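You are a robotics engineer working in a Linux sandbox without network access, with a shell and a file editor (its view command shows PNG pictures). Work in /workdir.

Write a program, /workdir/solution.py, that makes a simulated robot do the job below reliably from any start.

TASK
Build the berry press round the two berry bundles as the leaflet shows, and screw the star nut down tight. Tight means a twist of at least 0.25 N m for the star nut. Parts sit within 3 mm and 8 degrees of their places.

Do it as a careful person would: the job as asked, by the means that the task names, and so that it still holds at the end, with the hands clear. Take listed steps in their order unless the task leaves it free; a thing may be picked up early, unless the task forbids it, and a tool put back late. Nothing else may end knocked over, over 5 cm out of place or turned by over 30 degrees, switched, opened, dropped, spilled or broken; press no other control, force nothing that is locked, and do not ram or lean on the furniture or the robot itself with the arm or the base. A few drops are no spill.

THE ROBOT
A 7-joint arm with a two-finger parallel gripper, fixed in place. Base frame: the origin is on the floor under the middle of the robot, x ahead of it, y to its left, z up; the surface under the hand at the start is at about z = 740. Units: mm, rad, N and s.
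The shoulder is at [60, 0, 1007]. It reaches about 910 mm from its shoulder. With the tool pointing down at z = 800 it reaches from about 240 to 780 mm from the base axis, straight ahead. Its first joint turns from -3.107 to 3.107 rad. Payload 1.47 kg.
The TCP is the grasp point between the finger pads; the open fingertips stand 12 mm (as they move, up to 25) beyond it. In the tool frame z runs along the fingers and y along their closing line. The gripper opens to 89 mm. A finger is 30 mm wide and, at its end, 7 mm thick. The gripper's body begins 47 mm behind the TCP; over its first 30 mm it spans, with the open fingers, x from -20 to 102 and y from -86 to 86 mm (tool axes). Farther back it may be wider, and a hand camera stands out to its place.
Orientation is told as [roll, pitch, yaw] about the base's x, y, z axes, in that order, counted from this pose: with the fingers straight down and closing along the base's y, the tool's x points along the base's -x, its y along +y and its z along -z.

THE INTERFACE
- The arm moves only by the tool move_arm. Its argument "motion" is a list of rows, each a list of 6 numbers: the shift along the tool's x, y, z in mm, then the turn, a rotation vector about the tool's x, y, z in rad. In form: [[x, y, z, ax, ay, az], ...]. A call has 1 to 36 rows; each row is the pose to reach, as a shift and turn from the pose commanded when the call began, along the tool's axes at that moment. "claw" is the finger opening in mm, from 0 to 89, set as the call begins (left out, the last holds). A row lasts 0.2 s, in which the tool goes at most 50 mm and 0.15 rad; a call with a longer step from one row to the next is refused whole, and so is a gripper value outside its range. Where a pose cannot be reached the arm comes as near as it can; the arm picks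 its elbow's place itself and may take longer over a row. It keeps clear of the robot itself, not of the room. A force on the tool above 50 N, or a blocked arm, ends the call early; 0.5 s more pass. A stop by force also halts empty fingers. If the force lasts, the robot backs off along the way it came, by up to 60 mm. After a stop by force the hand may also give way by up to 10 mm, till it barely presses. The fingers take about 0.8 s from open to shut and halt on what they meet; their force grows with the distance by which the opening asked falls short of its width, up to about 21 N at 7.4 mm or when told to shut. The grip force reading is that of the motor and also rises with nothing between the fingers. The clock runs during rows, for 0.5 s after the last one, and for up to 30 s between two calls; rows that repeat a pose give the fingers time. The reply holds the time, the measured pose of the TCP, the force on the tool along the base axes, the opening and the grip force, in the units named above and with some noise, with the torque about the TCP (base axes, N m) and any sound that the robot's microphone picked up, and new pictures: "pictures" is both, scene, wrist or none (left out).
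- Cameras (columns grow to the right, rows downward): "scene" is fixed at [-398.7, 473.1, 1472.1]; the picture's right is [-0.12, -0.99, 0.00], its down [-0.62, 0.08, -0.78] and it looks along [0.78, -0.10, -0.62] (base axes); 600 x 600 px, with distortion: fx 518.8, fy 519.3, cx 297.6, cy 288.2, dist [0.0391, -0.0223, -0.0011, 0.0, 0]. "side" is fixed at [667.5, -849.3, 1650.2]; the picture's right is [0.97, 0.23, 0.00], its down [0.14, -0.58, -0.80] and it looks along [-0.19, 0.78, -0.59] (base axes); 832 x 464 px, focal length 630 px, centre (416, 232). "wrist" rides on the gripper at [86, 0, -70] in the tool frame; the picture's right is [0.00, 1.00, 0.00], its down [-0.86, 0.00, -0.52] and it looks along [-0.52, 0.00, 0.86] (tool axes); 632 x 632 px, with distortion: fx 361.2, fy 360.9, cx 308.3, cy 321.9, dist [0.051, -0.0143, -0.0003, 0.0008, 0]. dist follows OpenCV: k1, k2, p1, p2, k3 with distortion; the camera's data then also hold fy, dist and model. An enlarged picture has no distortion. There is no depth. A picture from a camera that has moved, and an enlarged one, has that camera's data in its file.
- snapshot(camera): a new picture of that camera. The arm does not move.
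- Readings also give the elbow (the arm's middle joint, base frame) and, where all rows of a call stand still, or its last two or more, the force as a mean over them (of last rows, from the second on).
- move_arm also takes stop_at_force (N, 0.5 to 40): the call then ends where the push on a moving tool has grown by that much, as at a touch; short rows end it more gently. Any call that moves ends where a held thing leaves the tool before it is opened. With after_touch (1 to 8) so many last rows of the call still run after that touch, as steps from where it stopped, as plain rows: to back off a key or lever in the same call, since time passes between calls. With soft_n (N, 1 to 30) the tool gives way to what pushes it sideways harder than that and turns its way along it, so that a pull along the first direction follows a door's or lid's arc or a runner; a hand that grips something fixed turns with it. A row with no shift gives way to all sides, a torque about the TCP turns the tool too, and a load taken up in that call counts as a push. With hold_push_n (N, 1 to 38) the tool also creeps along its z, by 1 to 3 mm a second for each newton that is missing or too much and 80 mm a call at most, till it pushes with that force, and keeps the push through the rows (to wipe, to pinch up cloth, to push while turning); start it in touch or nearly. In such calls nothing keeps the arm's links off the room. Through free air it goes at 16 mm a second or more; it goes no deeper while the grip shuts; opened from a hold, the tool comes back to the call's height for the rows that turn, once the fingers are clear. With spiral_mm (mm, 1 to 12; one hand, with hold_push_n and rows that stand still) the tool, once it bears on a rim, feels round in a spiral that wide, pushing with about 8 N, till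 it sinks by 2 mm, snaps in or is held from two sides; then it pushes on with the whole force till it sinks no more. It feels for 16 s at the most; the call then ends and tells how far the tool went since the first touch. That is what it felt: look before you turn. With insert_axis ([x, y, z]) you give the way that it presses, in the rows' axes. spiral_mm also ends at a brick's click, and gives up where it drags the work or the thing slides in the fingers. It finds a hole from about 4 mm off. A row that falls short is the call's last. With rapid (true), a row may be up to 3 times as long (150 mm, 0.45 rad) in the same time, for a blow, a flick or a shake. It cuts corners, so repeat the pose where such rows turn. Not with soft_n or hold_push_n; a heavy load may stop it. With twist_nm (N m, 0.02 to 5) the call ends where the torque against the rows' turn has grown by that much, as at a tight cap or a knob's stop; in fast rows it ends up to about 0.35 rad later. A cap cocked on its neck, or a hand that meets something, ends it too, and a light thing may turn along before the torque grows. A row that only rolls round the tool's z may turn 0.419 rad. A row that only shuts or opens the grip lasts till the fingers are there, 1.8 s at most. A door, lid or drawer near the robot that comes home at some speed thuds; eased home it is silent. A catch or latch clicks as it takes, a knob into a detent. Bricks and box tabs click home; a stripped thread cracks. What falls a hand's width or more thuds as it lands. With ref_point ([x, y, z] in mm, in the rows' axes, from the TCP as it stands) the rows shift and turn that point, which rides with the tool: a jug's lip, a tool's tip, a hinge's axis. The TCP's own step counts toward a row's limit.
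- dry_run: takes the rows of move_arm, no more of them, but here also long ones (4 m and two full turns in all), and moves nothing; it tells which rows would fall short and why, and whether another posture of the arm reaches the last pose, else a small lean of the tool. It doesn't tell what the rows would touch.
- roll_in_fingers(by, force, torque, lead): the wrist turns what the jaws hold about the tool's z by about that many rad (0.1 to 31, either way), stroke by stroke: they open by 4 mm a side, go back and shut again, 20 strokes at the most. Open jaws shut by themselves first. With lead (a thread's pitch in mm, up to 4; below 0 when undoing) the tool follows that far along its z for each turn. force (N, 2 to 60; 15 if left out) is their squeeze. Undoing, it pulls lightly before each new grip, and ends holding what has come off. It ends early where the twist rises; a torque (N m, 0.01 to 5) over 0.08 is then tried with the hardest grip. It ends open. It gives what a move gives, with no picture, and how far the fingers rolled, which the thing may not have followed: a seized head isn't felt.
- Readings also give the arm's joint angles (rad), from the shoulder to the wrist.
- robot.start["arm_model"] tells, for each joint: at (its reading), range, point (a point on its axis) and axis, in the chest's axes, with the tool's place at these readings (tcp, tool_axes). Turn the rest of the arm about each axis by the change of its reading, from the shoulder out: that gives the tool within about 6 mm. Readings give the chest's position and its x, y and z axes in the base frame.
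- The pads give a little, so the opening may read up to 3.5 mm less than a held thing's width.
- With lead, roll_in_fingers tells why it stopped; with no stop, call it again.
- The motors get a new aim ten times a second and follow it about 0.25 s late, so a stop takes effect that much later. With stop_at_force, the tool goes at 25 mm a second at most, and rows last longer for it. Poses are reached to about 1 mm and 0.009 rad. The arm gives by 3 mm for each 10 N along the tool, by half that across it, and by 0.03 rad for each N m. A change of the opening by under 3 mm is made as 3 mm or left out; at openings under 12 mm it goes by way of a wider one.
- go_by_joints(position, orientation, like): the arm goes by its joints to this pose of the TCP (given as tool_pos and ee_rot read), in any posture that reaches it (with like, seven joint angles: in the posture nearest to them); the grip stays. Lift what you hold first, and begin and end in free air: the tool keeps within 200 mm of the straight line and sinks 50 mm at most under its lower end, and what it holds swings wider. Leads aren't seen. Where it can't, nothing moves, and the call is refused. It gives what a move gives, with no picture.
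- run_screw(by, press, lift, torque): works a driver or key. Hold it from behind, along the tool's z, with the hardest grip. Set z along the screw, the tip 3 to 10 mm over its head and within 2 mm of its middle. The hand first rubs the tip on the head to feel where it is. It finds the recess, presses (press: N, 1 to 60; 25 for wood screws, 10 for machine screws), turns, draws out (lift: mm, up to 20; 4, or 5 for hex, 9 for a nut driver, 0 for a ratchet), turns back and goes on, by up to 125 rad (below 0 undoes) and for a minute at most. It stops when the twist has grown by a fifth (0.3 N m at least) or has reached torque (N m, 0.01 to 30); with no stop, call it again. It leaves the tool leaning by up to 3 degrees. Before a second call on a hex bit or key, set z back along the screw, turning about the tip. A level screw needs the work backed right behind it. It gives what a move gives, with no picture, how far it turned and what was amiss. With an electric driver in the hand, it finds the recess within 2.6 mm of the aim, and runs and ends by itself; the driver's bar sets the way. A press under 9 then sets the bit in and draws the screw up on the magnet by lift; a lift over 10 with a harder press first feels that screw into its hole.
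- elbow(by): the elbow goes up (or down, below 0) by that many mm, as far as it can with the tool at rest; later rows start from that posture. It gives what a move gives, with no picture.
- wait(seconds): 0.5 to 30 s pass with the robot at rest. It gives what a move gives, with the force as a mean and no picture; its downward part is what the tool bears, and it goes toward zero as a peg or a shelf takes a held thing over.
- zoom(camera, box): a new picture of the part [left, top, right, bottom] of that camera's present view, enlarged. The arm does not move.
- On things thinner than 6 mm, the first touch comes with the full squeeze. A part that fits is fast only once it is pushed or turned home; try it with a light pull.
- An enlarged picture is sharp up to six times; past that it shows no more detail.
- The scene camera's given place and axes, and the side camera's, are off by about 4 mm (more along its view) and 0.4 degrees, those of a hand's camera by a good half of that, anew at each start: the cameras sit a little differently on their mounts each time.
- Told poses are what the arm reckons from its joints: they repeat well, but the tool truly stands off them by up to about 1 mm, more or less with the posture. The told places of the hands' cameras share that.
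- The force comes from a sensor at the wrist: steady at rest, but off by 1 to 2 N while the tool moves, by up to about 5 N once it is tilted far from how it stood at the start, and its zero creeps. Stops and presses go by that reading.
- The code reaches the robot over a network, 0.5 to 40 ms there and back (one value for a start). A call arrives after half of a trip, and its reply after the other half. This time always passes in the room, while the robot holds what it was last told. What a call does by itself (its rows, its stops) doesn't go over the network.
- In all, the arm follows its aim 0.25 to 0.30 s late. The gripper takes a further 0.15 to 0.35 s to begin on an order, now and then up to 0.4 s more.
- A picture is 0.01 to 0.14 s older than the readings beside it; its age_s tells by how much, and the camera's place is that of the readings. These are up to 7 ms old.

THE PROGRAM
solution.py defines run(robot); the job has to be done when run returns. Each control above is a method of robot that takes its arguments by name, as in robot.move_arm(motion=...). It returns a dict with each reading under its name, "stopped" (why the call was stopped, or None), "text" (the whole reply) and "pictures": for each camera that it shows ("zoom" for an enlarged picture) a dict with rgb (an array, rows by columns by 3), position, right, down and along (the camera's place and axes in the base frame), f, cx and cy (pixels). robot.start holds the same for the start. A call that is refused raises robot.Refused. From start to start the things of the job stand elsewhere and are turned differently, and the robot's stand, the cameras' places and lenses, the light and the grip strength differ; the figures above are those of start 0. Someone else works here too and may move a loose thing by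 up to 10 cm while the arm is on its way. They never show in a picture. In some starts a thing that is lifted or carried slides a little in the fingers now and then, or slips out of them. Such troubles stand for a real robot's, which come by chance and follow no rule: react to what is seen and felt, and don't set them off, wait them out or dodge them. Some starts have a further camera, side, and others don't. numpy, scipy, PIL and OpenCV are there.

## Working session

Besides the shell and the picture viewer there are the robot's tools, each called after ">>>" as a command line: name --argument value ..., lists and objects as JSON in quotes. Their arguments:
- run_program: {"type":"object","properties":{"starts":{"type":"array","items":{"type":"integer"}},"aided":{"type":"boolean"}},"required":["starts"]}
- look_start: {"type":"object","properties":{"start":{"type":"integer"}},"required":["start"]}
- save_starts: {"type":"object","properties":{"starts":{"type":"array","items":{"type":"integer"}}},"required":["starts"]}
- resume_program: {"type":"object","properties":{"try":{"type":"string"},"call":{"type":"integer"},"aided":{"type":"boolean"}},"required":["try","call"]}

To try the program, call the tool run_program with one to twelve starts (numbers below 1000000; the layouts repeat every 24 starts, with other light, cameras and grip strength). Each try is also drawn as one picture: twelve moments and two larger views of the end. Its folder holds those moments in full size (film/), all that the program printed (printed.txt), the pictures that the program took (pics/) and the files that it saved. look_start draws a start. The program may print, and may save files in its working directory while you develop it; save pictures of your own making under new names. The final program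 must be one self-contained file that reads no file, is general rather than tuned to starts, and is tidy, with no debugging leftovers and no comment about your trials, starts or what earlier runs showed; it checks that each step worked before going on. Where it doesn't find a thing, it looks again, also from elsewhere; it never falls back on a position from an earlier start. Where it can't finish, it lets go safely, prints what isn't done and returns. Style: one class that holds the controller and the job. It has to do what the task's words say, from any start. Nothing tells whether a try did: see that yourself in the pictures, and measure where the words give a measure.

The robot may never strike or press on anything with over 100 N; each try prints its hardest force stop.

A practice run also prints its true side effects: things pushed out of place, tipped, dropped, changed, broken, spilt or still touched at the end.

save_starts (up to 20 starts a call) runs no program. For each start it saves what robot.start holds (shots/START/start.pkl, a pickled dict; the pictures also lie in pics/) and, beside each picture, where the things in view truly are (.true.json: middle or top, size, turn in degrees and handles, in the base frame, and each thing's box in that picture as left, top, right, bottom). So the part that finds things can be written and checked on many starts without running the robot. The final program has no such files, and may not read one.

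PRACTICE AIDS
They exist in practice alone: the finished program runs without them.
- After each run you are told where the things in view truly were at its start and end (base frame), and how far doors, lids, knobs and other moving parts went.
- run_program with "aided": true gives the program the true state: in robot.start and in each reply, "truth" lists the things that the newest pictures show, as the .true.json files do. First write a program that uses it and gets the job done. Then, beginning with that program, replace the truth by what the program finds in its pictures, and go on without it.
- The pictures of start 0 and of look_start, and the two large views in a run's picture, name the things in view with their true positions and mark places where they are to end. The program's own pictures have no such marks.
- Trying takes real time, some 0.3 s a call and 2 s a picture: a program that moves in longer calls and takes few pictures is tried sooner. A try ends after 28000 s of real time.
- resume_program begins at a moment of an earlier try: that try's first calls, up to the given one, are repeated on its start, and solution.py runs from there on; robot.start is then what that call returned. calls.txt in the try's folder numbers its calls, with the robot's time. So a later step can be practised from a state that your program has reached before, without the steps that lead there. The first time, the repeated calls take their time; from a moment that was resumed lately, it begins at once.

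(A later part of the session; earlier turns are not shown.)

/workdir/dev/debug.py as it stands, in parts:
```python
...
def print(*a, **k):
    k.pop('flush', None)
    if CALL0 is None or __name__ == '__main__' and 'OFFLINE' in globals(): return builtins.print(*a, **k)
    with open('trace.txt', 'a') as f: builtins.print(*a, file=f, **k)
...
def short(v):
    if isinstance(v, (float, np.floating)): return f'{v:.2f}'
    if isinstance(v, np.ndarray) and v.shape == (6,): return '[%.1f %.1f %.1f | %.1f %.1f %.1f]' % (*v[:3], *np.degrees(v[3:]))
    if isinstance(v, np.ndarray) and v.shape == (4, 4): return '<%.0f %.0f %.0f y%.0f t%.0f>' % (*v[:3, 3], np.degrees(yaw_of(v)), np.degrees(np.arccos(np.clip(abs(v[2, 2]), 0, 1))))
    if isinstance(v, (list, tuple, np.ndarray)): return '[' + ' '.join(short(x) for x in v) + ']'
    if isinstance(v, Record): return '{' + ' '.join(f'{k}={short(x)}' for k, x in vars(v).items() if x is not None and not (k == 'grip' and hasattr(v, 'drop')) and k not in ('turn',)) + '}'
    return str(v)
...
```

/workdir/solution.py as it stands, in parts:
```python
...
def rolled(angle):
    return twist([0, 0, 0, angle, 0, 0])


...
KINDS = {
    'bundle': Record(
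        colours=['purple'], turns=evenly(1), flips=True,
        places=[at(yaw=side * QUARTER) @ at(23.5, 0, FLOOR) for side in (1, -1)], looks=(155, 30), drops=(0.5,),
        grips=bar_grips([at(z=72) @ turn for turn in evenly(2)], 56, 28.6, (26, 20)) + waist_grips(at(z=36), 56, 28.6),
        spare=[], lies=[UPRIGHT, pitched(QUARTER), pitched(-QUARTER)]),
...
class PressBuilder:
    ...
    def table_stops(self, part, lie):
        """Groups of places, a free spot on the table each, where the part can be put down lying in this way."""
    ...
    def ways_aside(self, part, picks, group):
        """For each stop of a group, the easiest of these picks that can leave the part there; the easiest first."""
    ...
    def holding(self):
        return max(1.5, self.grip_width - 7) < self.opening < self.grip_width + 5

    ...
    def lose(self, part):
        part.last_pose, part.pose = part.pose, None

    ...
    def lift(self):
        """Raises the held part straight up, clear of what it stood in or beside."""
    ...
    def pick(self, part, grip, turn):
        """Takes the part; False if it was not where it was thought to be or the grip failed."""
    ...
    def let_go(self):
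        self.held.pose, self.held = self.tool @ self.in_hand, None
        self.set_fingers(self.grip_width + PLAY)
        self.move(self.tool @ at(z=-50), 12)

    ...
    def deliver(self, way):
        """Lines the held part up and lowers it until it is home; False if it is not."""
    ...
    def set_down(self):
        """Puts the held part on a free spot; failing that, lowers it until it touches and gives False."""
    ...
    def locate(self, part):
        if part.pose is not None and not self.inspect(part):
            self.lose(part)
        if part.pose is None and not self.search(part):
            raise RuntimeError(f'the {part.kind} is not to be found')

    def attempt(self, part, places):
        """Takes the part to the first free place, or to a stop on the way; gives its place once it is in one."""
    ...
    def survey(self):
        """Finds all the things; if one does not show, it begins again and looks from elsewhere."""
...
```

```bash
cd /workdir && sed -n 700,1055p src/c_job.py
```

```text
        """Looks at a spot from three sides for a part that may stand or lie there in any way."""
        size = 45 + norm(np.ptp(POINTS[part.kind], axis=0)[[0, 2]]) / 2
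        room, views = box_corners(np.array([[-size, size, -size, size, 0, 70]])) + [*spot[:2], TABLE_Z], []
        for slant in (0.2, 0.6, 0.6):
            view = self.look_at(room, slant, 320, views, 0)
            views += [view] if view else []
        return len(views) > 1 and self.recognise(part, spot, views)

    def remeasure(self, part):
        """Looks afresh at a part that may not stand as it was thought to."""
        part.last_pose = part.pose
        self.identify(part, middle(part.kind, part.pose))

    def guess_poses(self, part, spot, views):
        """Poses near a spot at which the part would fill its colour in the views, at rest on the table or not."""
        colours, votes = KINDS[part.kind].colours, []
        self.cover(views, self.same_colour(part), True)
        for view in views:
            vote = likeness(view.tint, colours) * view.open
            vote = np.where(silhouette(view, self.near(part, spot)), np.maximum(vote, 0), vote)
            votes.append(cv2.GaussianBlur(vote, (0, 0), 1.5))
        tumbled = tumble_search(views, votes, POINTS[part.kind], np.r_[spot[:2], TABLE_Z])[:4]
        at_rest = [self.seek(views, MESHES[part.kind], colours, resting(part.kind, lie, spot), 2 * np.pi, 90)[1]
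                   for lie in KINDS[part.kind].lies]
        guesses = [pose @ turn for pose in tumbled for turn in evenly(4)]
        guesses += [spun(MESHES[part.kind], pose, yaw) for pose in at_rest for yaw in (0, np.pi)]
        guesses += [self.base.pose @ KINDS[part.kind].places[0]] if part.kind in ON_SPINDLE else []
        return guesses + ([] if part.last_pose is None else [part.last_pose])

    def recognise(self, part, spot, views):
        options = dict(spread=[5, 5, 5, 0.15, 0.15, 0.15], reaches=(4, 3, 2, 1.2, 0.7, 0.4))
        match = self.best_fit(part, views, self.guess_poses(part, spot, views), **options)
        random = np.random.default_rng(0)
        for turns in (24, 1, 1):
            if match.quality < 0.88:
                pivot = at(*middle(part.kind, match.pose))
                jolts = random.normal(0, [2, 2, 3, 0.15, 0.15, 0.15], (8, 6))
                guesses = [match.pose @ turn for turn in evenly(turns)]
                guesses += [pivot @ twist(jolt) @ inv(pivot) @ match.pose for jolt in jolts]
                match = self.best_fit(part, views, guesses, **options)
        match = self.best_fit(part, views, [match.pose], [2, 2, 2, 0.05, 0.05, 0.05])
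        share = np.mean([self.colour_share(part, view, match.pose) for view in views])
        self.trace('found', part, views[-1], match.pose, quality=match.quality, share=share)
        twins = [other for other in self.others(part) if other.kind == part.kind
                 and norm((middle(part.kind, other.pose) - middle(part.kind, match.pose))[:2]) < 9]
        if match.quality < 0.56 or share < 0.05 or twins or self.from_edge(middle(part.kind, match.pose)) < 0:
            return False
        part.pose, part.views = grounded(part.kind, match.pose), views
        return True

    def search(self, part):
        """Looks for a missing part: round the spot where it was last, then over the whole table."""
        if self.tool[2, 3] < TABLE_Z + 200 and self.reach(shifted(self.tool, 80 * UP)) is not None:
            self.move(shifted(self.tool, 80 * UP), stop_at_force=8)
        for stage in range(3):
            if stage:
                spread = np.linspace(-0.3, 0.3, 2 + stage) * (1 + stage)
                views = self.overview(self.bearing(self.base.pose[:3, 3]) + spread, 700 - 100 * stage)
            elif part.last_pose is not None:
                room = level_grid([*middle(part.kind, part.last_pose)[:2], TABLE_Z], 220, 220).reshape(-1, 3)
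                views = [view for view in [self.look_at(room, 0, 430)] if view]
            else:
                continue
            self.cover(views, self.same_colour(part), True)
            spots = self.likely_spots(views, KINDS[part.kind].colours, 15) if views else []
            spots = spots[:3] + ([] if stage else [middle(part.kind, part.last_pose)])
            if any(self.identify(part, spot) for spot in spots):
                return True
        return False

    def measure_held(self, points=np.zeros((0, 3))):
        """Measures how the part sits in the fingers, where it may have slid or swung; gives the view."""
        part = self.held
        mesh, pose = MESHES[part.kind], self.tool @ self.in_hand
        part.pose = pose
        view = self.look(np.concatenate([points_of(part), points]), 25)
        pads, blockers = self.tool @ at(z=finger_tip(self.opening) - 10), self.near(part)
        spread = [2, 1, 2, 0.05 if 'hoop' in part.kind else 0.02, 0.06, 0.02]
        match = fit([view], mesh, pose, spread, blockers, pads)
        for angle in (0, -0.15, 0.15, -0.35, 0.35, -0.7, 0.7, -1.1, 1.1):
            if match.quality > (0.9 if abs(angle) < 0.2 else 0.7):
                break
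            swung = [pads @ pitched(angle + more) @ inv(pads) @ pose for more in np.r_[0, np.linspace(-0.2, 0.2, 16)]]
            guess = align(view, mesh, swung, blockers, lattice(pads[:3, :3], 9, 0, 12, step=1.5))
            slid = fit([view], mesh, guess, spread, blockers, pads)
            match = slid if slid.quality > match.quality + 0.07 else match
        self.trace('held', part, view, match.pose, quality=match.quality, slid=untwist(inv(pads) @ match.pose @ inv(pose) @ pads))
        part.pose = match.pose
        self.in_hand = inv(self.tool) @ part.pose
        return view

    def trace(self, *items, **named):
        pass

    # ------------------------------------------------------------ choosing grips

    def obstacles_round(self, spot, without):
        points = self.obstacles(without)
        return points[norm((points - spot)[:, :2], axis=1) < 420]

    def strain(self, tool, width, points, least):
        """What it costs for the hand to come straight to this pose and work there; None if there is no room."""
        if tool[2, 2] > -0.3:
            return None
        gaps = []
        for back, play in ((0, 0), (0, PLAY), (12, PLAY), (30, PLAY), (60, PLAY)):
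            gaps.append(self.clearance(tool @ at(z=-back), hand_boxes(width + play), points))
            if gaps[-1] < least:
                return None
        return 6 / min(gaps + [6]) - 1

    def ways_in(self, part, place, slack):
        """The grips with which the part can be put into this place, the easiest first, up to a slack in cost."""
        kind, ways = KINDS[part.kind], []
        points = self.obstacles_round(self.base.pose[:3, 3], part)
        for grip, turn in product(sorted(kind.grips, key=lambda grip: grip.cost), kind.turns):
            if ways and grip.cost > min(way.cost for way in ways) + slack:
                break
            for drop in kind.drops:
                tool = self.base.pose @ place @ turn @ at(z=drop) @ grip.tool
                strain = self.strain(tool, grip.width, points, 1.0)
                if strain is None:
                    continue
                joints = self.reach(tool, shifted(tool, UP * kind.looks[0]), tool @ at(z=-50))
                if joints is not None:
                    winding = (joints[6] + 3) / 3 if part.kind == 'nut' else 0
                    ways.append(Record(grip=grip, support=self.base, place=place @ turn, drop=drop, looks=kind.looks,
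                                       joints=joints, cost=grip.cost + strain + drop / 4 + winding))
                    if strain < 0.5:
                        break
        return sorted(ways, key=lambda way: way.cost)

    def access(self, part, pose, grip, points):
        """The cost and joint angles of taking the part at this pose, or of leaving it there; None if impossible."""
        tool = pose @ grip.tool
        strain = self.strain(tool, grip.width, points, 1.5)
        if strain is None or box_gap(hand_boxes(grip.width + PLAY), apply(inv(grip.tool), POINTS[part.kind])) < 1:
            return None
        joints = self.reach(tool, tool @ at(z=-65), shifted(tool, 30 * UP))
        return None if joints is None else Record(cost=strain, joints=joints)

    def direct_plan(self, part, pose, ways):
        """The easiest way to take the part at this pose and put it in its place with one grip."""
        best, known = None, {}
        points = self.obstacles_round(pose[:3, 3], part)
        for way, (index, turn) in product(ways, enumerate(alike(part.kind))):
            if best and way.cost >= best.cost:
                break
            if (id(way.grip), index) not in known:
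                known[id(way.grip), index] = self.access(part, pose @ turn, way.grip, points)
            pick = known[id(way.grip), index]
            if pick:
                winding = abs(pick.joints[6] - way.joints[6]) + abs(pick.joints[6] - self.reading['joint angles'][6])
                cost = way.cost + pick.cost + winding / 10
                if not best or cost < best.cost:
                    best = Record(turn=turn, way=way, cost=cost)
        return best

    def table_stops(self, part, lie):
        """Groups of places, a free spot on the table each, where the part can be put down lying in this way."""
        size = norm(apply(resting(part.kind, lie, np.zeros(2)), POINTS[part.kind])[:, :2], axis=1).max()
        spots = level_grid([*self.base.pose[:2, 3], TABLE_Z], 700, 20).reshape(-1, 3)
        reach = norm((spots - self.shoulder)[:, :2], axis=1)
        spots = spots[(reach > 380) & (reach < 690) & (self.from_edge(spots) > size + 25)]
        room = cKDTree(self.obstacles(part)[:, :2]).query(spots[:, :2])[0] - size
        merit = np.minimum(room, 90) - 0.08 * norm((spots - part.pose[:3, 3])[:, :2], axis=1)
        chosen = []
        for k in np.argsort(-merit):
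            if room[k] > 8 and len(chosen) < 8 and all(norm(spots[k] - spot) > 70 for spot in chosen):
                chosen.append(spots[k])
        return [[Record(support=None, place=resting(part.kind, turn @ lie, spot), drop=0.0, looks=(30,))
                 for turn in evenly(12)] for spot in chosen]

    def rack_slots(self):
        return [(rack, slot) for rack in self.things if rack.kind == 'rack' for slot in RACK_SLOTS]

    def stops(self, part):
        """Groups of places where the part can be stood upright for a new grip; for a stave, the empty rack slots."""
        if part.kind != 'stave':
            return self.table_stops(part, at())
        staves = [middle('stave', other.pose) for other in self.others(part) if other.kind == 'stave']
        slots = [(rack, slot) for rack, slot in self.rack_slots()
                 if all(norm(middle('stave', rack.pose @ slot) - stave) > 15 for stave in staves)]
        slots.sort(key=lambda item: norm(apply(item[0].pose, item[1][:3, 3]) - self.shoulder))
        return [[Record(support=rack, place=slot @ turn, drop=1.0, looks=(110, 26)) for turn in evenly(2)]
                for rack, slot in slots]

    def picks(self, part, pose, known=None):
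        """The easiest of these grips, or of its usual ones, that can take the part at this pose."""
        kind, points, picks = KINDS[part.kind], self.obstacles_round(pose[:3, 3], part), []
        known = known or kind.grips + kind.spare + (level_grips(pose) if part.kind == 'bundle' else [])
        for grip, turn in product(sorted(known, key=lambda grip: grip.cost), alike(part.kind)):
            pick = self.access(part, pose @ turn, grip, points) if len(picks) < 40 else None
            if pick:
                picks.append(Record(grip=grip, turn=turn, joints=pick.joints, cost=grip.cost + pick.cost))
        return sorted(picks, key=lambda pick: pick.cost)

    def ways_aside(self, part, picks, group):
        """For each stop of a group, the easiest of these picks that can leave the part there; the easiest first."""
        plans = []
        for stop in group:
            points = self.obstacles_round(pose_of(stop)[:3, 3], part)
            for pick in picks:
                there = self.access(part, pose_of(stop), pick.grip, points)
                if there:
                    cost = pick.cost + there.cost + np.abs(there.joints - pick.joints)[4:].sum() / 4
                    plans.append(Record(turn=pick.turn, way=Record(grip=pick.grip, **vars(stop)), cost=cost))
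                    break
        return sorted(plans, key=lambda plan: plan.cost)

    def staged_plan(self, part, pose, ways):
        """The easiest way to take the part at this pose to a stop from which one more grip puts it in its place."""
        picks = self.picks(part, pose)
        for group in self.stops(part) if picks else []:
            plans = []
            for plan in self.ways_aside(part, picks, group):
                onward = self.direct_plan(part, pose_of(plan.way), ways[:40])
                if onward:
                    plan.cost += onward.cost
                    plans.append(plan)
            if plans:
                return min(plans, key=lambda plan: plan.cost)
        return None

    def righting_plan(self, part, pose, lies):
        """A way to stand a tumbled plate on its rim so that it falls flat, or to lay it ready for that."""
        picks = [pick for grip in KINDS['plate'].spare for pick in self.picks(part, pose, [grip])[:2]]
        picks.sort(key=lambda pick: pick.cost)
        for lie in lies if picks else []:
            for group in self.table_stops(part, lie)[:3]:
                for plan in self.ways_aside(part, picks, group)[:3]:
                    if lie is not ON_SIDE or self.righting_plan(part, pose_of(plan.way), TOPPLING):
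                        return plan
        return None

    def rescue_plan(self, part):
        """Any way to take a part that hangs or leans somewhere and put it on the table, if need be as it is."""
        for pick in self.picks(part, part.pose, pinch_grips(part.kind))[:10]:
            for lie in KINDS[part.kind].lies + [part.pose @ pick.turn]:
                for group in self.table_stops(part, lie)[:2]:
                    for plan in self.ways_aside(part, [pick], group):
                        return plan
        return None

    def plan(self, part, place):
        """How to grip the part and where to take it: to its place, to a stop on the way, or to a freer spot."""
        if part.kind == 'plate' and part.pose[2, 2] < 0.5:
            return self.righting_plan(part, part.pose, TOPPLING + [ON_SIDE]) or self.rescue_plan(part)
        ways = self.ways_in(part, place, 3.5)
        if not ways:
            return None
        direct = self.direct_plan(part, part.pose, ways)
        if direct and direct.cost < ways[0].cost + 3.5:
            return direct
        staged = self.staged_plan(part, part.pose, ways)
        if direct or staged:
            return direct if direct and (not staged or direct.cost < staged.cost + 2) else staged
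        picks, aside = self.picks(part, part.pose), None
        for lie in nearest_lies(part.kind, part.pose) if picks else []:
            for group in self.table_stops(part, lie)[:4]:
                for plan in self.ways_aside(part, picks, group):
                    if self.staged_plan(part, pose_of(plan.way), ways):
                        return plan
                    aside = aside or plan
        return self.direct_plan(part, part.pose, self.ways_in(part, place, np.inf)) or aside or self.rescue_plan(part)

    # ------------------------------------------------------------ handling

    def holding(self):
        return max(1.5, self.grip_width - 7) < self.opening < self.grip_width + 5

    def held_height(self):
        return (inv(self.base.pose) @ self.tool @ self.in_hand)[2, 3]

    def lose(self, part):
        part.last_pose, part.pose = part.pose, None

    def draw_clear(self):
        """Slides the held part out from under the base's tray, if it reaches under it."""
        points, tray, obstacles = points_of(self.held), points_of(self.base), self.obstacles(self.held)
        tray, around = cKDTree(tray[tray[:, 2] > TABLE_Z + 12, :2]), cKDTree(obstacles)
        low = points[points[:, 2] < TABLE_Z + 17]
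        outward = np.arctan2(*(self.held.pose - self.base.pose)[1::-1, 3])
        shifts = [apply(at(yaw=outward + turn), [length, 0, 1])
                  for length in range(0, 60, 5) for turn in (0, 0.5, -0.5, 1, -1)]
        shifts = [shift for shift in shifts if tray.query((low + shift)[:, :2])[0].min(initial=9) > 4]
        if not shifts or not shifts[0][:2].any():
            return True

        def room(shift):
            hand = self.clearance(shifted(self.tool, shift + 3 * UP), hand_boxes(self.opening), obstacles)
            return min(around.query(points + shift)[0].min(), hand, 4)

        return self.move(shifted(self.tool, max(shifts, key=room)), 4, stop_at_force=8)

    def lift(self):
        """Raises the held part straight up, clear of what it stood in or beside."""
        if not self.draw_clear():
            return False
        points, obstacles = apply(self.tool @ self.in_hand, POINTS[self.held.kind]), self.obstacles(self.held)
        beside = obstacles[cKDTree(points[:, :2]).query(obstacles[:, :2])[0] < 15]
        rises = np.arange(beside[:, 2].max(initial=0) - points[:, 2].min() + 12, 30, -20)
        rise = next((rise for rise in rises if self.reach(shifted(self.tool, UP * rise)) is not None), 30)
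        return self.move(shifted(self.tool, UP * rise), 5, stop_at_force=15)

    def close_on(self, part, grip):
        """Brings the open fingers round the part and shuts them; draws back if they do not get hold of it."""
        tool = part.pose @ grip.tool
        self.move(tool @ at(z=-45))
        if not self.move(tool, 5, stop_at_force=5):
            grip.cost += 0.5
        elif self.confirm(part):
            self.set_fingers(0)
            self.grip_width = grip.width
            self.trace('gripped', part, width=grip.width, opening=self.opening, force=self.reading['grasp_force'])
            if self.holding():
                return True
            grip.cost += 0.5
            self.set_fingers(grip.width + PLAY)
        self.move(tool @ at(z=-65), 10)
        return False

    def true_up_racks(self, part):
        """Corrects a rack's place by a closely measured stave that stands upright in it."""
        for rack, slot in self.rack_slots() if part.kind == 'stave' and abs(part.pose[2, 2]) > 0.9995 else []:
            error = middle('stave', part.pose) - middle('stave', rack.pose @ slot)
            if norm(error) < 6:
                self.trace('trued', rack, error=error)
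                rack.pose = shifted(rack.pose, error * [1, 1, 0])

    def pick(self, part, grip, turn):
        """Takes the part; False if it was not where it was thought to be or the grip failed."""
        part.pose = part.pose @ turn
        if not self.travel(part.pose @ grip.tool @ at(z=-65)):
            grip.cost += 2
            return False
        self.set_fingers(grip.width + PLAY)
        if self.confirm(part) and self.close_on(part, grip):
            self.held, self.in_hand = part, inv(self.tool) @ part.pose
            self.true_up_racks(part)
            return True
        grip.cost += 0.5
        self.remeasure(part)
        return False

    def let_go(self):
        self.held.pose, self.held = self.tool @ self.in_hand, None
        self.set_fingers(self.grip_width + PLAY)
        self.move(self.tool @ at(z=-50), 12)

    def line_up(self, way):
        """Looks at the held part and at what is to take it; gives the pose that the part is to get."""
        if not way.support:
            self.measure_held()
            return way.place
        support = way.support
```

```bash
cd /workdir && cat dev/m_drop2.py; echo -----; cat dev/build.py; echo -----; cat dev/k60.py; echo ----; cat dev/episodes.py; echo; cat dev/last.py; ls runs | tail -30
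```

```text
SEED = 3
def main(b):
    r = b.robot; raw = r.r
    rng = np.random.default_rng(int(np.abs(b.tool[:3, 3]).sum() * 10) + SEED)
    todo = set()
    if rng.random() < .5: todo.add(("bundle", int(rng.integers(2))))
    for kind, p in (('black hoop', .3), ('top hoop', .35), ('plate', .35), ('block', .4), ('nut', .8)):
        if rng.random() < p: todo.add((kind, 0))
    skew = [at(*rng.normal(0, 1.0, 2), yaw=rng.choice([-1, 1]) * rng.uniform(.13, .3))] if ('top hoop', 0) not in todo and rng.random() < .7 else []
    line_up = b.line_up
    def skewed(way):
        goal = line_up(way)
        if skew and b.held.kind == 'top hoop' and way.support and b.held_height() < 150: print('SKEW', short(untwist(skew[0]))); return goal @ skew.pop()
        return goal
    b.line_up = skewed
    fault = [1] if rng.random() < .2 else []
    find_parts = b.find_parts
    def faulty(views):
        if fault: fault.pop(); print('SURVEY FAULT'); raise RuntimeError('test')
        find_parts(views)
    b.find_parts = faulty
    print('DROPS', sorted(todo))
    st = Record(n=None)
    class Dropper:
        Refused = raw.Refused; start = raw.start
        def __getattr__(s, name):
            def call(**kw):
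                moving = name == 'go_by_joints' or name == 'move_arm' and np.abs(kw['motion']).max() > 8
                if st.n is None or not b.held or not moving: return getattr(raw, name)(**kw)
                if st.n > 1: st.n -= 1; return getattr(raw, name)(**kw)
                if name == 'go_by_joints': raw.wait(seconds=0.5); raise raw.Refused('test')
                st.n = None
                rows = [np.array(x) for x in kw['motion']]; k = int(rng.integers(len(rows) // 3, len(rows)))
                more = {a: v for a, v in kw.items() if a != 'motion'}
                if k: raw.move_arm(motion=[x.tolist() for x in rows[:k]], **more); r.n += 1
                zero = twist(rows[k - 1]) if k else np.eye(4)
                rep = raw.move_arm(motion=[untwist(inv(zero) @ twist(x)).tolist() for x in rows[k:k + 4]], claw=min(89, b.opening + 7), **more)
                b.note(rep); print(f'  #{r.n} DROP', b.held.kind, short(b.tool @ b.in_hand), 'from base', short(inv(b.base.pose) @ b.tool @ b.in_hand))
                rep = dict(raw.move_arm(motion=[[0.0] * 6], claw=0)); r.n += 1; rep['stopped'] = 'test drop'
                return rep
            return call
    r.r = Dropper()
    lift = b.lift
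    def armed():
        key = (b.held.kind, b.count_placed(b.held.kind))
        st.n = None
        if key in todo: todo.discard(key); st.n = int(rng.choice([2, 2, 3] if key[0] in ('nut', 'block', 'plate') else [2, 3, 3, 4, 5]))
        return lift()
    b.lift = armed
    let_go = b.let_go
    def disarmed(): st.n = None; let_go()
    b.let_go = disarmed
    if not STATE: b.survey()
    try: b.build()
    except RuntimeError as e: b.give_up(e); raise
-----
"""build.py final | build.py MAINFILE [try call]"""
import sys,base64
src=''.join(open(f'/workdir/src/{n}.py').read() for n in ('a_geo','b_vis','c_job'))
if sys.argv[1]=='final':
    import re
    src=re.sub(r'(?m)^ *self\.trace\(.*\n','',src).replace("    def trace(self, *items, **named):\n        pass\n\n",'')
    assert 'trace' not in src
else:
    state,call='',0
    if len(sys.argv)>2:
        call=int(sys.argv[3]); state=base64.b64encode(open(f'/workdir/runs/{sys.argv[2]}/'+(sys.argv[4] if len(sys.argv)>4 else f's{call:04d}.pkl'),'rb').read()).decode()
    src+=open('/workdir/dev/debug.py').read()+f'\nSTATE={state!r}\nCALL0={call}\n'+open(sys.argv[1]).read()
open('/workdir/solution.py','w').write(src)
-----
exec(open('/workdir/dev/lib.py').read())
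import re
rng=np.random.default_rng(int(sys.argv[1]))
for run in sys.argv[2:]:
    n=int(re.search(r'== #(\d+) plate',open(f'/workdir/runs/{run}/trace.txt').read()).group(1))
    b=builder(f'{run}/s{n:04d}.pkl'); b.reading={'joint angles':[0,0.3,0,1.6,0,1.3,0]}
    part=[t for t in b.things if t.kind=='plate'][0]; start=part.pose[:3,3].copy(); tree=cKDTree(b.obstacles(part))
    k=0
    while k<10:
        f=rng.uniform(0,1); spot=start*f+b.base.pose[:3,3]*(1-f)+np.r_[rng.normal(0,60,2),0]
        lie=ON_SIDE if k<8 else OVERTURNED; yaw=rng.uniform(0,6.28)
        pose=resting('plate',at(yaw=yaw)@lie@at(yaw=rng.uniform(0,6)),spot)
        if tree.query(apply(pose,POINTS['plate']))[0].min()<1 or norm((spot-b.base.pose[:3,3])[:2])<120 or b.from_edge(spot)<40: continue
        k+=1; part.pose=pose; t=time.process_time()
        plan=b.righting_plan(part,pose,TOPPLING+[ON_SIDE])
        hub=np.degrees(wrapped(np.arctan2(pose[1,2],pose[0,2])-b.bearing(spot)))
        print(run[-3:],'side' if lie is ON_SIDE else 'mush',f'r{norm((spot-b.shoulder)[:2]):.0f} hub{hub:.0f} gap{tree.query(apply(pose,POINTS["plate"]))[0].min():.0f}',
              plan and (plan.way.grip.width,'lean',round(np.degrees(np.arccos(-(pose@plan.turn@plan.way.grip.tool)[2,2]))),round(np.degrees(np.arccos(-(plan.way.place@plan.way.grip.tool)[2,2]))),'tilt',round(np.degrees(np.arccos(plan.way.place[2,2]))),round(plan.cost,1)),f'{time.process_time()-t:.0f}s',flush=True)
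----
"""Lists the moments at which a run had to look afresh for a part, and draws the pictures round them."""
import glob, json, os, sys
from PIL import Image, ImageDraw
rows = []
for folder in sorted(glob.glob(f'runs/{sys.argv[1]}_start*')):
    calls = [line.split() for line in open(folder + '/calls.txt')]
    zooms = [(int(c[0]), float(c[1])) for c in calls if c[3] == 'zoom']
    files = sorted(glob.glob(folder + '/pics/*_zoom.png'), key=lambda f: int(os.path.basename(f).split('_')[0]))
    assert len(files) == len(zooms), (folder, len(files), len(zooms))
    data = [json.load(open(f[:-3] + 'json')) for f in files]
    wide = [d['position'][2] > 985 and d['f'] < 1150 for d in data]
    first = next(k for k in range(len(data)) if data[k]['position'][2] < 930)
    k, found = first, []
    while k < len(data) - 2:
        if all(wide[k:k + 3]):
            end = k
            while end < len(data) and wide[end]:
                end += 1
            found.append((k, end))
            k = end
        else:
            k += 1
    print(folder, len(calls), [(zooms[a][0], zooms[a][1], b - a, int(data[a]['position'][2])) for a, b in found])
    for a, b in found:
        rows.append([(folder[-3:] + ' c%d' % zooms[j][0], files[j]) for j in (a - 3, a - 2, a - 1, a, a + 1, b - 1)])
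S = 250
for page in range(0, len(rows), 7):
    part = rows[page:page + 7]
    sheet = Image.new('RGB', (6 * S, len(part) * S))
    for r, row in enumerate(part):
        for c, (label, f) in enumerate(row):
            picture = Image.open(f).convert('RGB')
            picture.thumbnail((S, S))
            ImageDraw.Draw(picture).text((4, 4), label, fill=(0, 0, 255))
            sheet.paste(picture, (c * S, r * S))
    sheet.save(f'/tmp/ep{page // 7}.png')
print(len(rows))

import glob,os,sys
from PIL import Image, ImageDraw
folder='/workdir/runs/'+sys.argv[1]; n=int(sys.argv[2])
calls=[l.split() for l in open(folder+'/calls.txt')]
z=[c[0] for c in calls if c[3]=='zoom']
fs=sorted(glob.glob(folder+'/pics/*_zoom.png'),key=lambda f:int(os.path.basename(f).split('_')[0]))
sel=list(zip(z[-len(fs):],fs))[-n:]
S=400;m=Image.new('RGB',(4*S,(n+3)//4*S))
for k,(c,f) in enumerate(sel):
    i=Image.open(f).convert('RGB');i.thumbnail((S,S));ImageDraw.Draw(i).text((4,4),c+' '+os.path.basename(f),fill=(0,0,255));m.paste(i,(k%4*S,k//4*S))
m.save('/tmp/f2.png')
038_start287
039_start264
039_start265
039_start266
039_start267
039_start268
039_start269
039_start270
039_start271
039_start272
039_start273
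039_start274
039_start275
040_start269
041_start265
041_start267
041_start269
041_start279
042_start288
042_start289
042_start290
042_start291
042_start292
042_start293
042_start294
042_start295
042_start296
042_start297
042_start298
042_start299
```

```bash
cd /workdir && cat dev/debug.py; echo ------; cat dev/m_plate.py; echo -----; cat dev/lib.py; echo ----; sed -n 1,208p src/a_geo.py | grep -n -A14 -E "^def (hand_boxes|finger_tip)|'plate'"; python dev/episodes.py 042
```

```text
import pickle, time, base64, traceback, builtins
def print(*a, **k):
    k.pop('flush', None)
    if CALL0 is None or __name__ == '__main__' and 'OFFLINE' in globals(): return builtins.print(*a, **k)
    with open('trace.txt', 'a') as f: builtins.print(*a, file=f, **k)
np.set_printoptions(suppress=True, linewidth=220, precision=2)
NAMES = {'berry bundle': 'bundle', 'oak stave': 'stave', 'black hoop': 'black hoop', 'rimmed top hoop': 'top hoop', 'pressing plate': 'plate', 'pressing block': 'block'}
def yaw_of(pose): return np.arctan2(pose[1, 0], pose[0, 0])
def short(v):
    if isinstance(v, (float, np.floating)): return f'{v:.2f}'
    if isinstance(v, np.ndarray) and v.shape == (6,): return '[%.1f %.1f %.1f | %.1f %.1f %.1f]' % (*v[:3], *np.degrees(v[3:]))
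    if isinstance(v, np.ndarray) and v.shape == (4, 4): return '<%.0f %.0f %.0f y%.0f t%.0f>' % (*v[:3, 3], np.degrees(yaw_of(v)), np.degrees(np.arccos(np.clip(abs(v[2, 2]), 0, 1))))
    if isinstance(v, (list, tuple, np.ndarray)): return '[' + ' '.join(short(x) for x in v) + ']'
    if isinstance(v, Record): return '{' + ' '.join(f'{k}={short(x)}' for k, x in vars(v).items() if x is not None and not (k == 'grip' and hasattr(v, 'drop')) and k not in ('turn',)) + '}'
    return str(v)
class Counted:
    def __init__(s, robot): s.r = robot; s.n = CALL0; s.start = robot.start; s.Refused = robot.Refused; s.truth = None; s.t = 0
    def __getattr__(s, name):
        def call(**kw):
            s.n += 1
            try: r = getattr(s.r, name)(**kw)
            except s.Refused as e: print(f'  #{s.n} REFUSED', name, str(e)[:200]); raise
            if r.get('truth'): s.truth = r['truth']
            s.t = r.get('time', s.t)
            if r.get('stopped'): print(f'  #{s.n} STOP', name, str(r['stopped'])[:150], r.get('ft_force'))
            for k in r:
                if 'sound' in k or 'hear' in k: print(f'  #{s.n} SOUND', r[k])
            if name == 'roll_in_fingers' and 'fingers rolled' not in r:
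                print('KEYS', list(r)); r['fingers rolled'] = float(r['text'].split('fingers rolled:')[1].split()[0])
            return r
        return call
class Debug(PressBuilder):
    shots = 0
    def view_of(self, picture):
        v = super().view_of(picture); v.rgb = picture['rgb']; return v
    def look(self, *a, **k):
        v = super().look(*a, **k); self.shots += 1; v.n = self.robot.n; v.tool = self.tool; v.opening = self.opening
        pickle.dump(dict(rgb=v.rgb, camera=v.camera, focal=v.focal, centre=v.centre, tool=self.tool, opening=self.opening, state=self.state(), truth=self.robot.truth), open(f'v{v.n:04d}.pkl', 'wb'))
        return v
    def state(self):
        keep = [(t, getattr(t, 'views', [])) for t in self.things]
        for t, _ in keep: t.views = []
        try: return self.state_()
        finally:
            for t, v in keep: t.views = v
    def state_(self):
        return pickle.dumps({k: v for k, v in vars(self).items() if k not in ('robot', 'reading', 'lens', 'tool', 'opening') and not callable(v)} | dict(lens_=(self.lens.focal, self.lens.centre)))
    def trace(self, tag, thing=None, view=None, pose=None, **named):
        line = f'#{self.robot.n} t{self.robot.t:.0f} {tag} {thing.kind if thing else ""} ' + ' '.join(f'{k}={short(v)}' for k, v in named.items())
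        if view is not None and pose is not None:
            if tag in ('inspect', 'found', 'surveyed'): line += ' ' + short(pose)
            if self.robot.truth and thing.kind in NAMES.values():
                mid = apply(pose, UP * MESHES[thing.kind].faces[:, :3, 2].max() / 2)
                c = [t for t in self.robot.truth if NAMES.get(t['name']) == thing.kind]
                if c:
                    t = min(c, key=lambda t: norm(mid - t['centre'])); line += f" | err {short(mid - t['centre'])} yaw {np.degrees(wrapped(2*(yaw_of(pose)-np.radians(t['yaw'])))/2 if thing.kind != 'bundle' else wrapped(yaw_of(pose)-np.radians(t['yaw']))):.0f} tilt {t['tilt']}/{np.degrees(np.arccos(np.clip(pose[2, 2], -1, 1))):.0f}"
            im = getattr(view, 'im', None)
            if im is None: im = view.im = np.ascontiguousarray(view.rgb[:, :, ::-1]); cv2.putText(im, f'{view.n} {tag}', (4, 18), 0, .6, (0, 255, 255), 2)
            P, _ = visible_edges(moved(MESHES[thing.kind], pose), view.camera[:3, 3], np.concatenate([view.hand, self.near(thing, pose[:3, 3])]), 1.5)
            for u, w in project(view, P): cv2.circle(im, (int(round(np.clip(u, -9, 999))), int(round(np.clip(w, -9, 999)))), 1 if tag != 'base' else 0, (0, 255, 0) if tag != 'base' else (255, 255, 0), -1)
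            cv2.imwrite(f'o{view.n:04d}.jpg', im)
        print(line, flush=True)
    def fit_next(self, kind):
        open(f's{self.robot.n:04d}.pkl', 'wb').write(self.state()); print(f'== #{self.robot.n} {kind} cpu {time.process_time():.0f}')
        return super().fit_next(kind)
def run(robot):
    r = Counted(robot)
    if STATE:
        b = Debug.__new__(Debug); d = pickle.loads(base64.b64decode(STATE)); f, c = d.pop('lens_'); vars(b).update(d); b.robot = r
        b.lens = Record(focal=f, centre=c, tone=np.zeros((632, 632, 3))); b.note(robot.start)
    else:
        b = Debug(r)
    try: main(b); builtins.print('DONE')
    except Exception as e: print(traceback.format_exc()); builtins.print('FAILED', repr(e))
    open('s_end.pkl', 'wb').write(b.state())
------
def main(b):
    part = [t for t in b.things if t.kind == 'plate'][0]
    print('opening', b.opening)
    b.held = part; b.grip_width = 34; b.in_hand = inv(b.tool) @ b.base.pose @ at(z=126)
    b.let_go(); b.lose(part)
    b.build()
-----
import sys,pickle,json,glob,time
exec(''.join(open(f'/workdir/src/{n}.py').read() for n in ('a_geo','b_vis','c_job')))
CALL0=0;STATE='';OFFLINE=1
exec(open('/workdir/dev/debug.py').read())
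def load(run,n):
    """-> (builder in that state, view)"""
    d=pickle.load(open(f'/workdir/runs/{run}/v{n:04d}.pkl','rb')); b=builder(d['state']); b.tool=d['tool']; b.opening=d['opening']; rgb=d['rgb']
    v=Record(rgb=rgb,camera=d['camera'],focal=d['focal'],centre=d['centre'],tone=cv2.GaussianBlur(np.log(rgb.astype(np.float32)+20),(0,0),0.8),tint=tint_of(rgb)-b.table_tint,open=np.ones(rgb.shape[:2],np.float32),truth=d['truth'],n=n)
    v.hand=moved(solid(*[box(*x) for x in hand_boxes(b.opening)[:15]]),b.tool).faces; b.look=lambda *a,**k:v; b.robot=Record(n=n,t=0,truth=d['truth'])
    return b,v
def builder(state):
    if isinstance(state,str): state=open('/workdir/runs/'+state,'rb').read()
    b=Debug.__new__(Debug); d=pickle.loads(state); f,c=d.pop('lens_'); vars(b).update(d); b.lens=Record(focal=f,centre=c); b.robot=Record(n=0,t=0,truth=None)
    for t in b.things: t.last_pose=getattr(t,'last_pose',None); t.views=[]; t.put_off=getattr(t,'put_off',False); t.leeway=getattr(t,"leeway",2.5)
    return b
def overlay(v,meshes,k=1,blockers=np.zeros((0,4,3)),gap=1.0):
    im=cv2.resize(np.ascontiguousarray(v.rgb[:,:,::-1]),None,fx=k,fy=k,interpolation=cv2.INTER_CUBIC)
    for m in meshes:
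        P,_=visible_edges(m,v.camera[:3,3],blockers,gap)
        for u,w in (project(v,P)+.5)*k-.5:
            if 0<=u<im.shape[1]-1 and 0<=w<im.shape[0]-1: im[int(round(w)):int(round(w))+2,int(round(u)):int(round(u))+2]=(0,255,0)
    return im
def sheet(ims,cols,size=None,out='/workdir/dev/t.png'):
    if size: ims=[cv2.resize(i,(size,size),interpolation=cv2.INTER_AREA) for i in ims]
    ims=list(ims)
    while len(ims)%cols: ims.append(ims[0]*0)
    cv2.imwrite(out,np.vstack([np.hstack(ims[k:k+cols]) for k in range(0,len(ims),cols)]))
def truth(s):
    out={}
    for f in glob.glob(f'/workdir/shots/{s%24}/pics/*.true.json'):
        for t in json.load(open(f))['things']:
            if t['name'] in NAMES: out[(t['name'],*t['centre'])]=(NAMES[t['name']],at(t['centre'][0],t['centre'][1],t['foot_top_z'][0],np.radians(t['yaw'])))
    return list(out.values())

----
187:    'plate': solid(lathe([(6.7, 0), (43.5, 0), (43.5, 13.2), (42.7, 14), (17, 14), (17, 39.2), (16.2, 40), (6.7, 40),
188-                          (6.7, 0)])),
189-    'block': solid(rounded_box(70, 28, 22), lathe([(6.52, 22), (6.52, 22.02), (6.5, 22.02)], 20)),
190-    'nut': nut_mesh(),
191-}
192-
193-
194:def finger_tip(opening):
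195-    """How far the finger tips stand beyond the TCP."""
196-    return np.sqrt(55 ** 2 - (opening / 2 - 9) ** 2) - 29.9
197-
198-
199:def hand_boxes(opening):
200-    """The hand as boxes (x0, x1, y0, y1, z0, z1) in the tool frame; the two finger pads come first."""
201-    half, tip = opening / 2, finger_tip(opening)
202-    finger = [(16, 0, 7, 40, 0), (9, 7, 13, 46, 8), (14, -4, 10, 62, 40), (7, 13, 20, 70, 40), (7, 20, 27, 75, 46),
203-              (7, 27, 37, 85, 53), (7, 37, 47, 95, 58)]
204-    boxes = [(-x, x, *sorted((side * (half + y0), side * (half + y1))), tip - back, tip - front)
205-             for x, y0, y1, back, front in finger for side in (1, -1)]
206-    body = [(-20, 28, -51, 51, -80, -47), (-39, 37, -51, 51, -150, -80), (-56, -32, -17, 17, -119, -82),
207-            (76, 108, -14, 14, -100, -64), (35, 80, -14, 14, -128, -92), (-48, 48, -48, 48, -300, -150)]
208-    return np.array(boxes + body)
runs/042_start288 491 []
runs/042_start289 479 []
runs/042_start290 471 []
runs/042_start291 456 []
runs/042_start292 645 [(38, 65.3, 5, 1039), (86, 144.5, 4, 1170), (447, 818.4, 5, 1169), (475, 879.6, 5, 1169)]
runs/042_start293 502 []
runs/042_start294 491 []
runs/042_start295 498 []
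runs/042_start296 482 [(447, 754.6, 3, 1096)]
runs/042_start297 477 [(386, 665.0, 4, 1096), (423, 761.7, 3, 1016), (460, 821.8, 4, 1169)]
runs/042_start298 487 [(427, 743.8, 3, 1095)]
runs/042_start299 498 []
9
```

View /tmp/ep0.png

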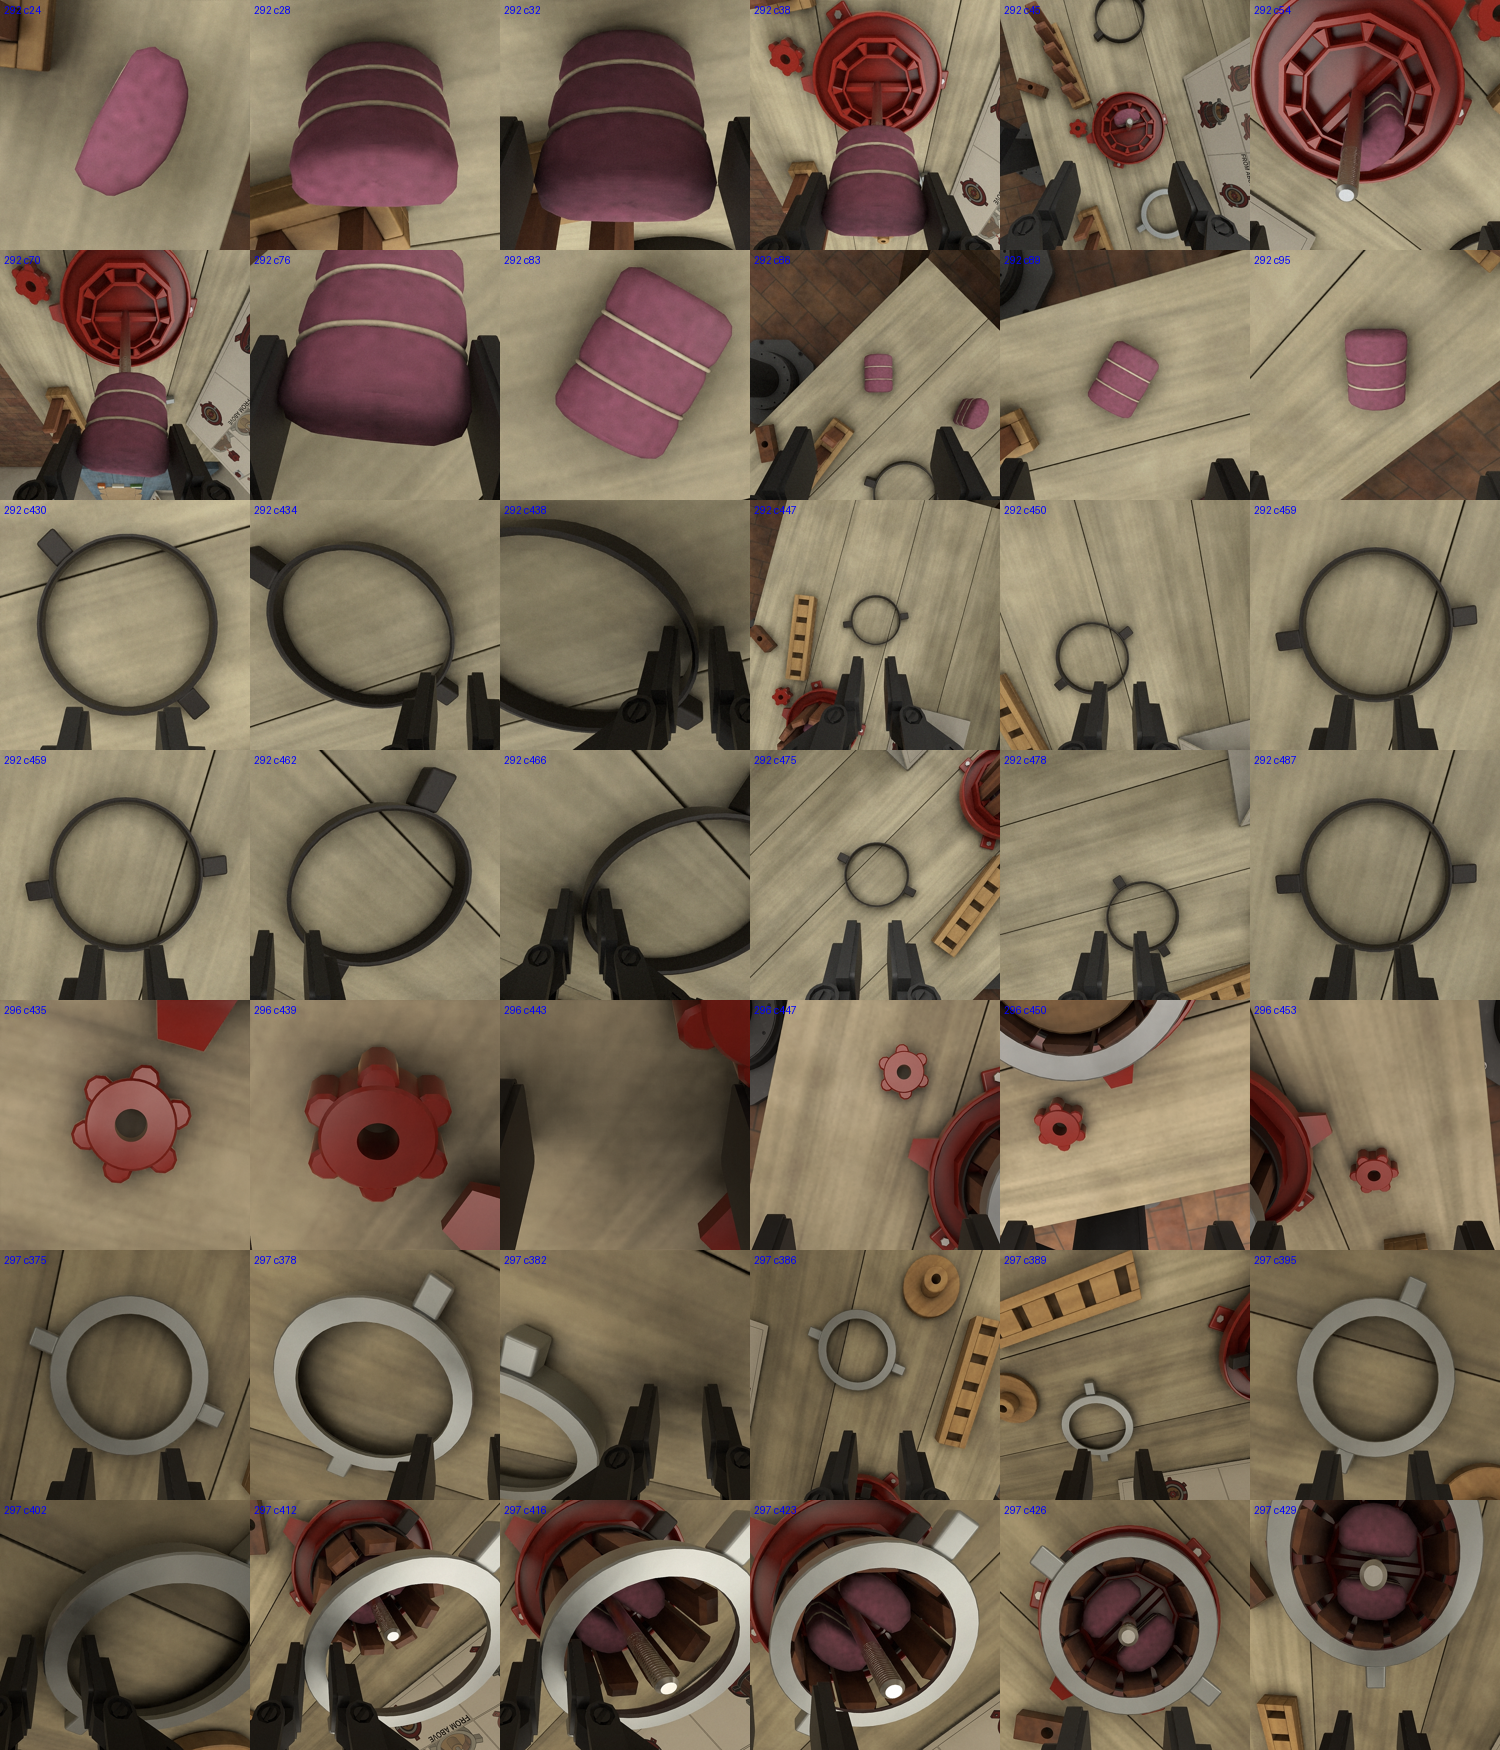

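```bash
cd /workdir && cat > dev/m_tumble.py <<'EOF'
CYCLES = 3
def truth_of(b):
    t = [t for t in (b.robot.truth or []) if t['name'] == 'pressing plate']
    return t and (t[0]['centre'], t[0]['tilt'])
def tumble(b, part, rng):
    leaning = [g for g in KINDS['plate'].grips if abs(g.tool[2, 2]) < 0.72]
    picks = [p for g in leaning for p in b.picks(part, part.pose, [g])[:12]]
    for tilt in (1.9, 1.8):
        groups = b.table_stops(part, rolled(tilt))
        for k in rng.permutation(len(groups)):
            plans = b.ways_aside(part, picks, groups[k])
            if plans:
                plan = plans[int(rng.integers(len(plans)))]
                if b.pick(part, plan.way.grip, plan.turn) and b.lift() and b.deliver(plan.way):
                    b.let_go(); print('TUMBLED at', short(part.pose)); b.lose(part); return True
                if b.held: b.set_down() if b.holding() else b.let_go()
                return False
    print('no tumble plan'); return False
def main(b):
    rng = np.random.default_rng(int(np.abs(b.tool[:3, 3]).sum() * 10) + 1)
    b.survey()
    part = next(t for t in b.things if t.kind == 'plate')
    for cycle in range(CYCLES):
        print(f'== #{b.robot.n} cycle {cycle} cpu {time.process_time():.0f}')
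        b.locate(part)
        if not tumble(b, part, rng): continue
        for k in range(6):
            b.locate(part)
            print(f'STATE #{b.robot.n} tilt {np.degrees(np.arccos(np.clip(part.pose[2, 2], -1, 1))):.0f} at', short(part.pose), 'truth', truth_of(b))
            if part.pose[2, 2] > 0.95: builtins.print(f'cycle {cycle}: upright after {k}'); break
            b.attempt(part, KINDS['plate'].places)
        else:
            raise RuntimeError('not righted')
EOF
python dev/build.py dev/m_tumble.py && python -c "import ast;ast.parse(open('solution.py').read())"
```

```text
(no output)
```

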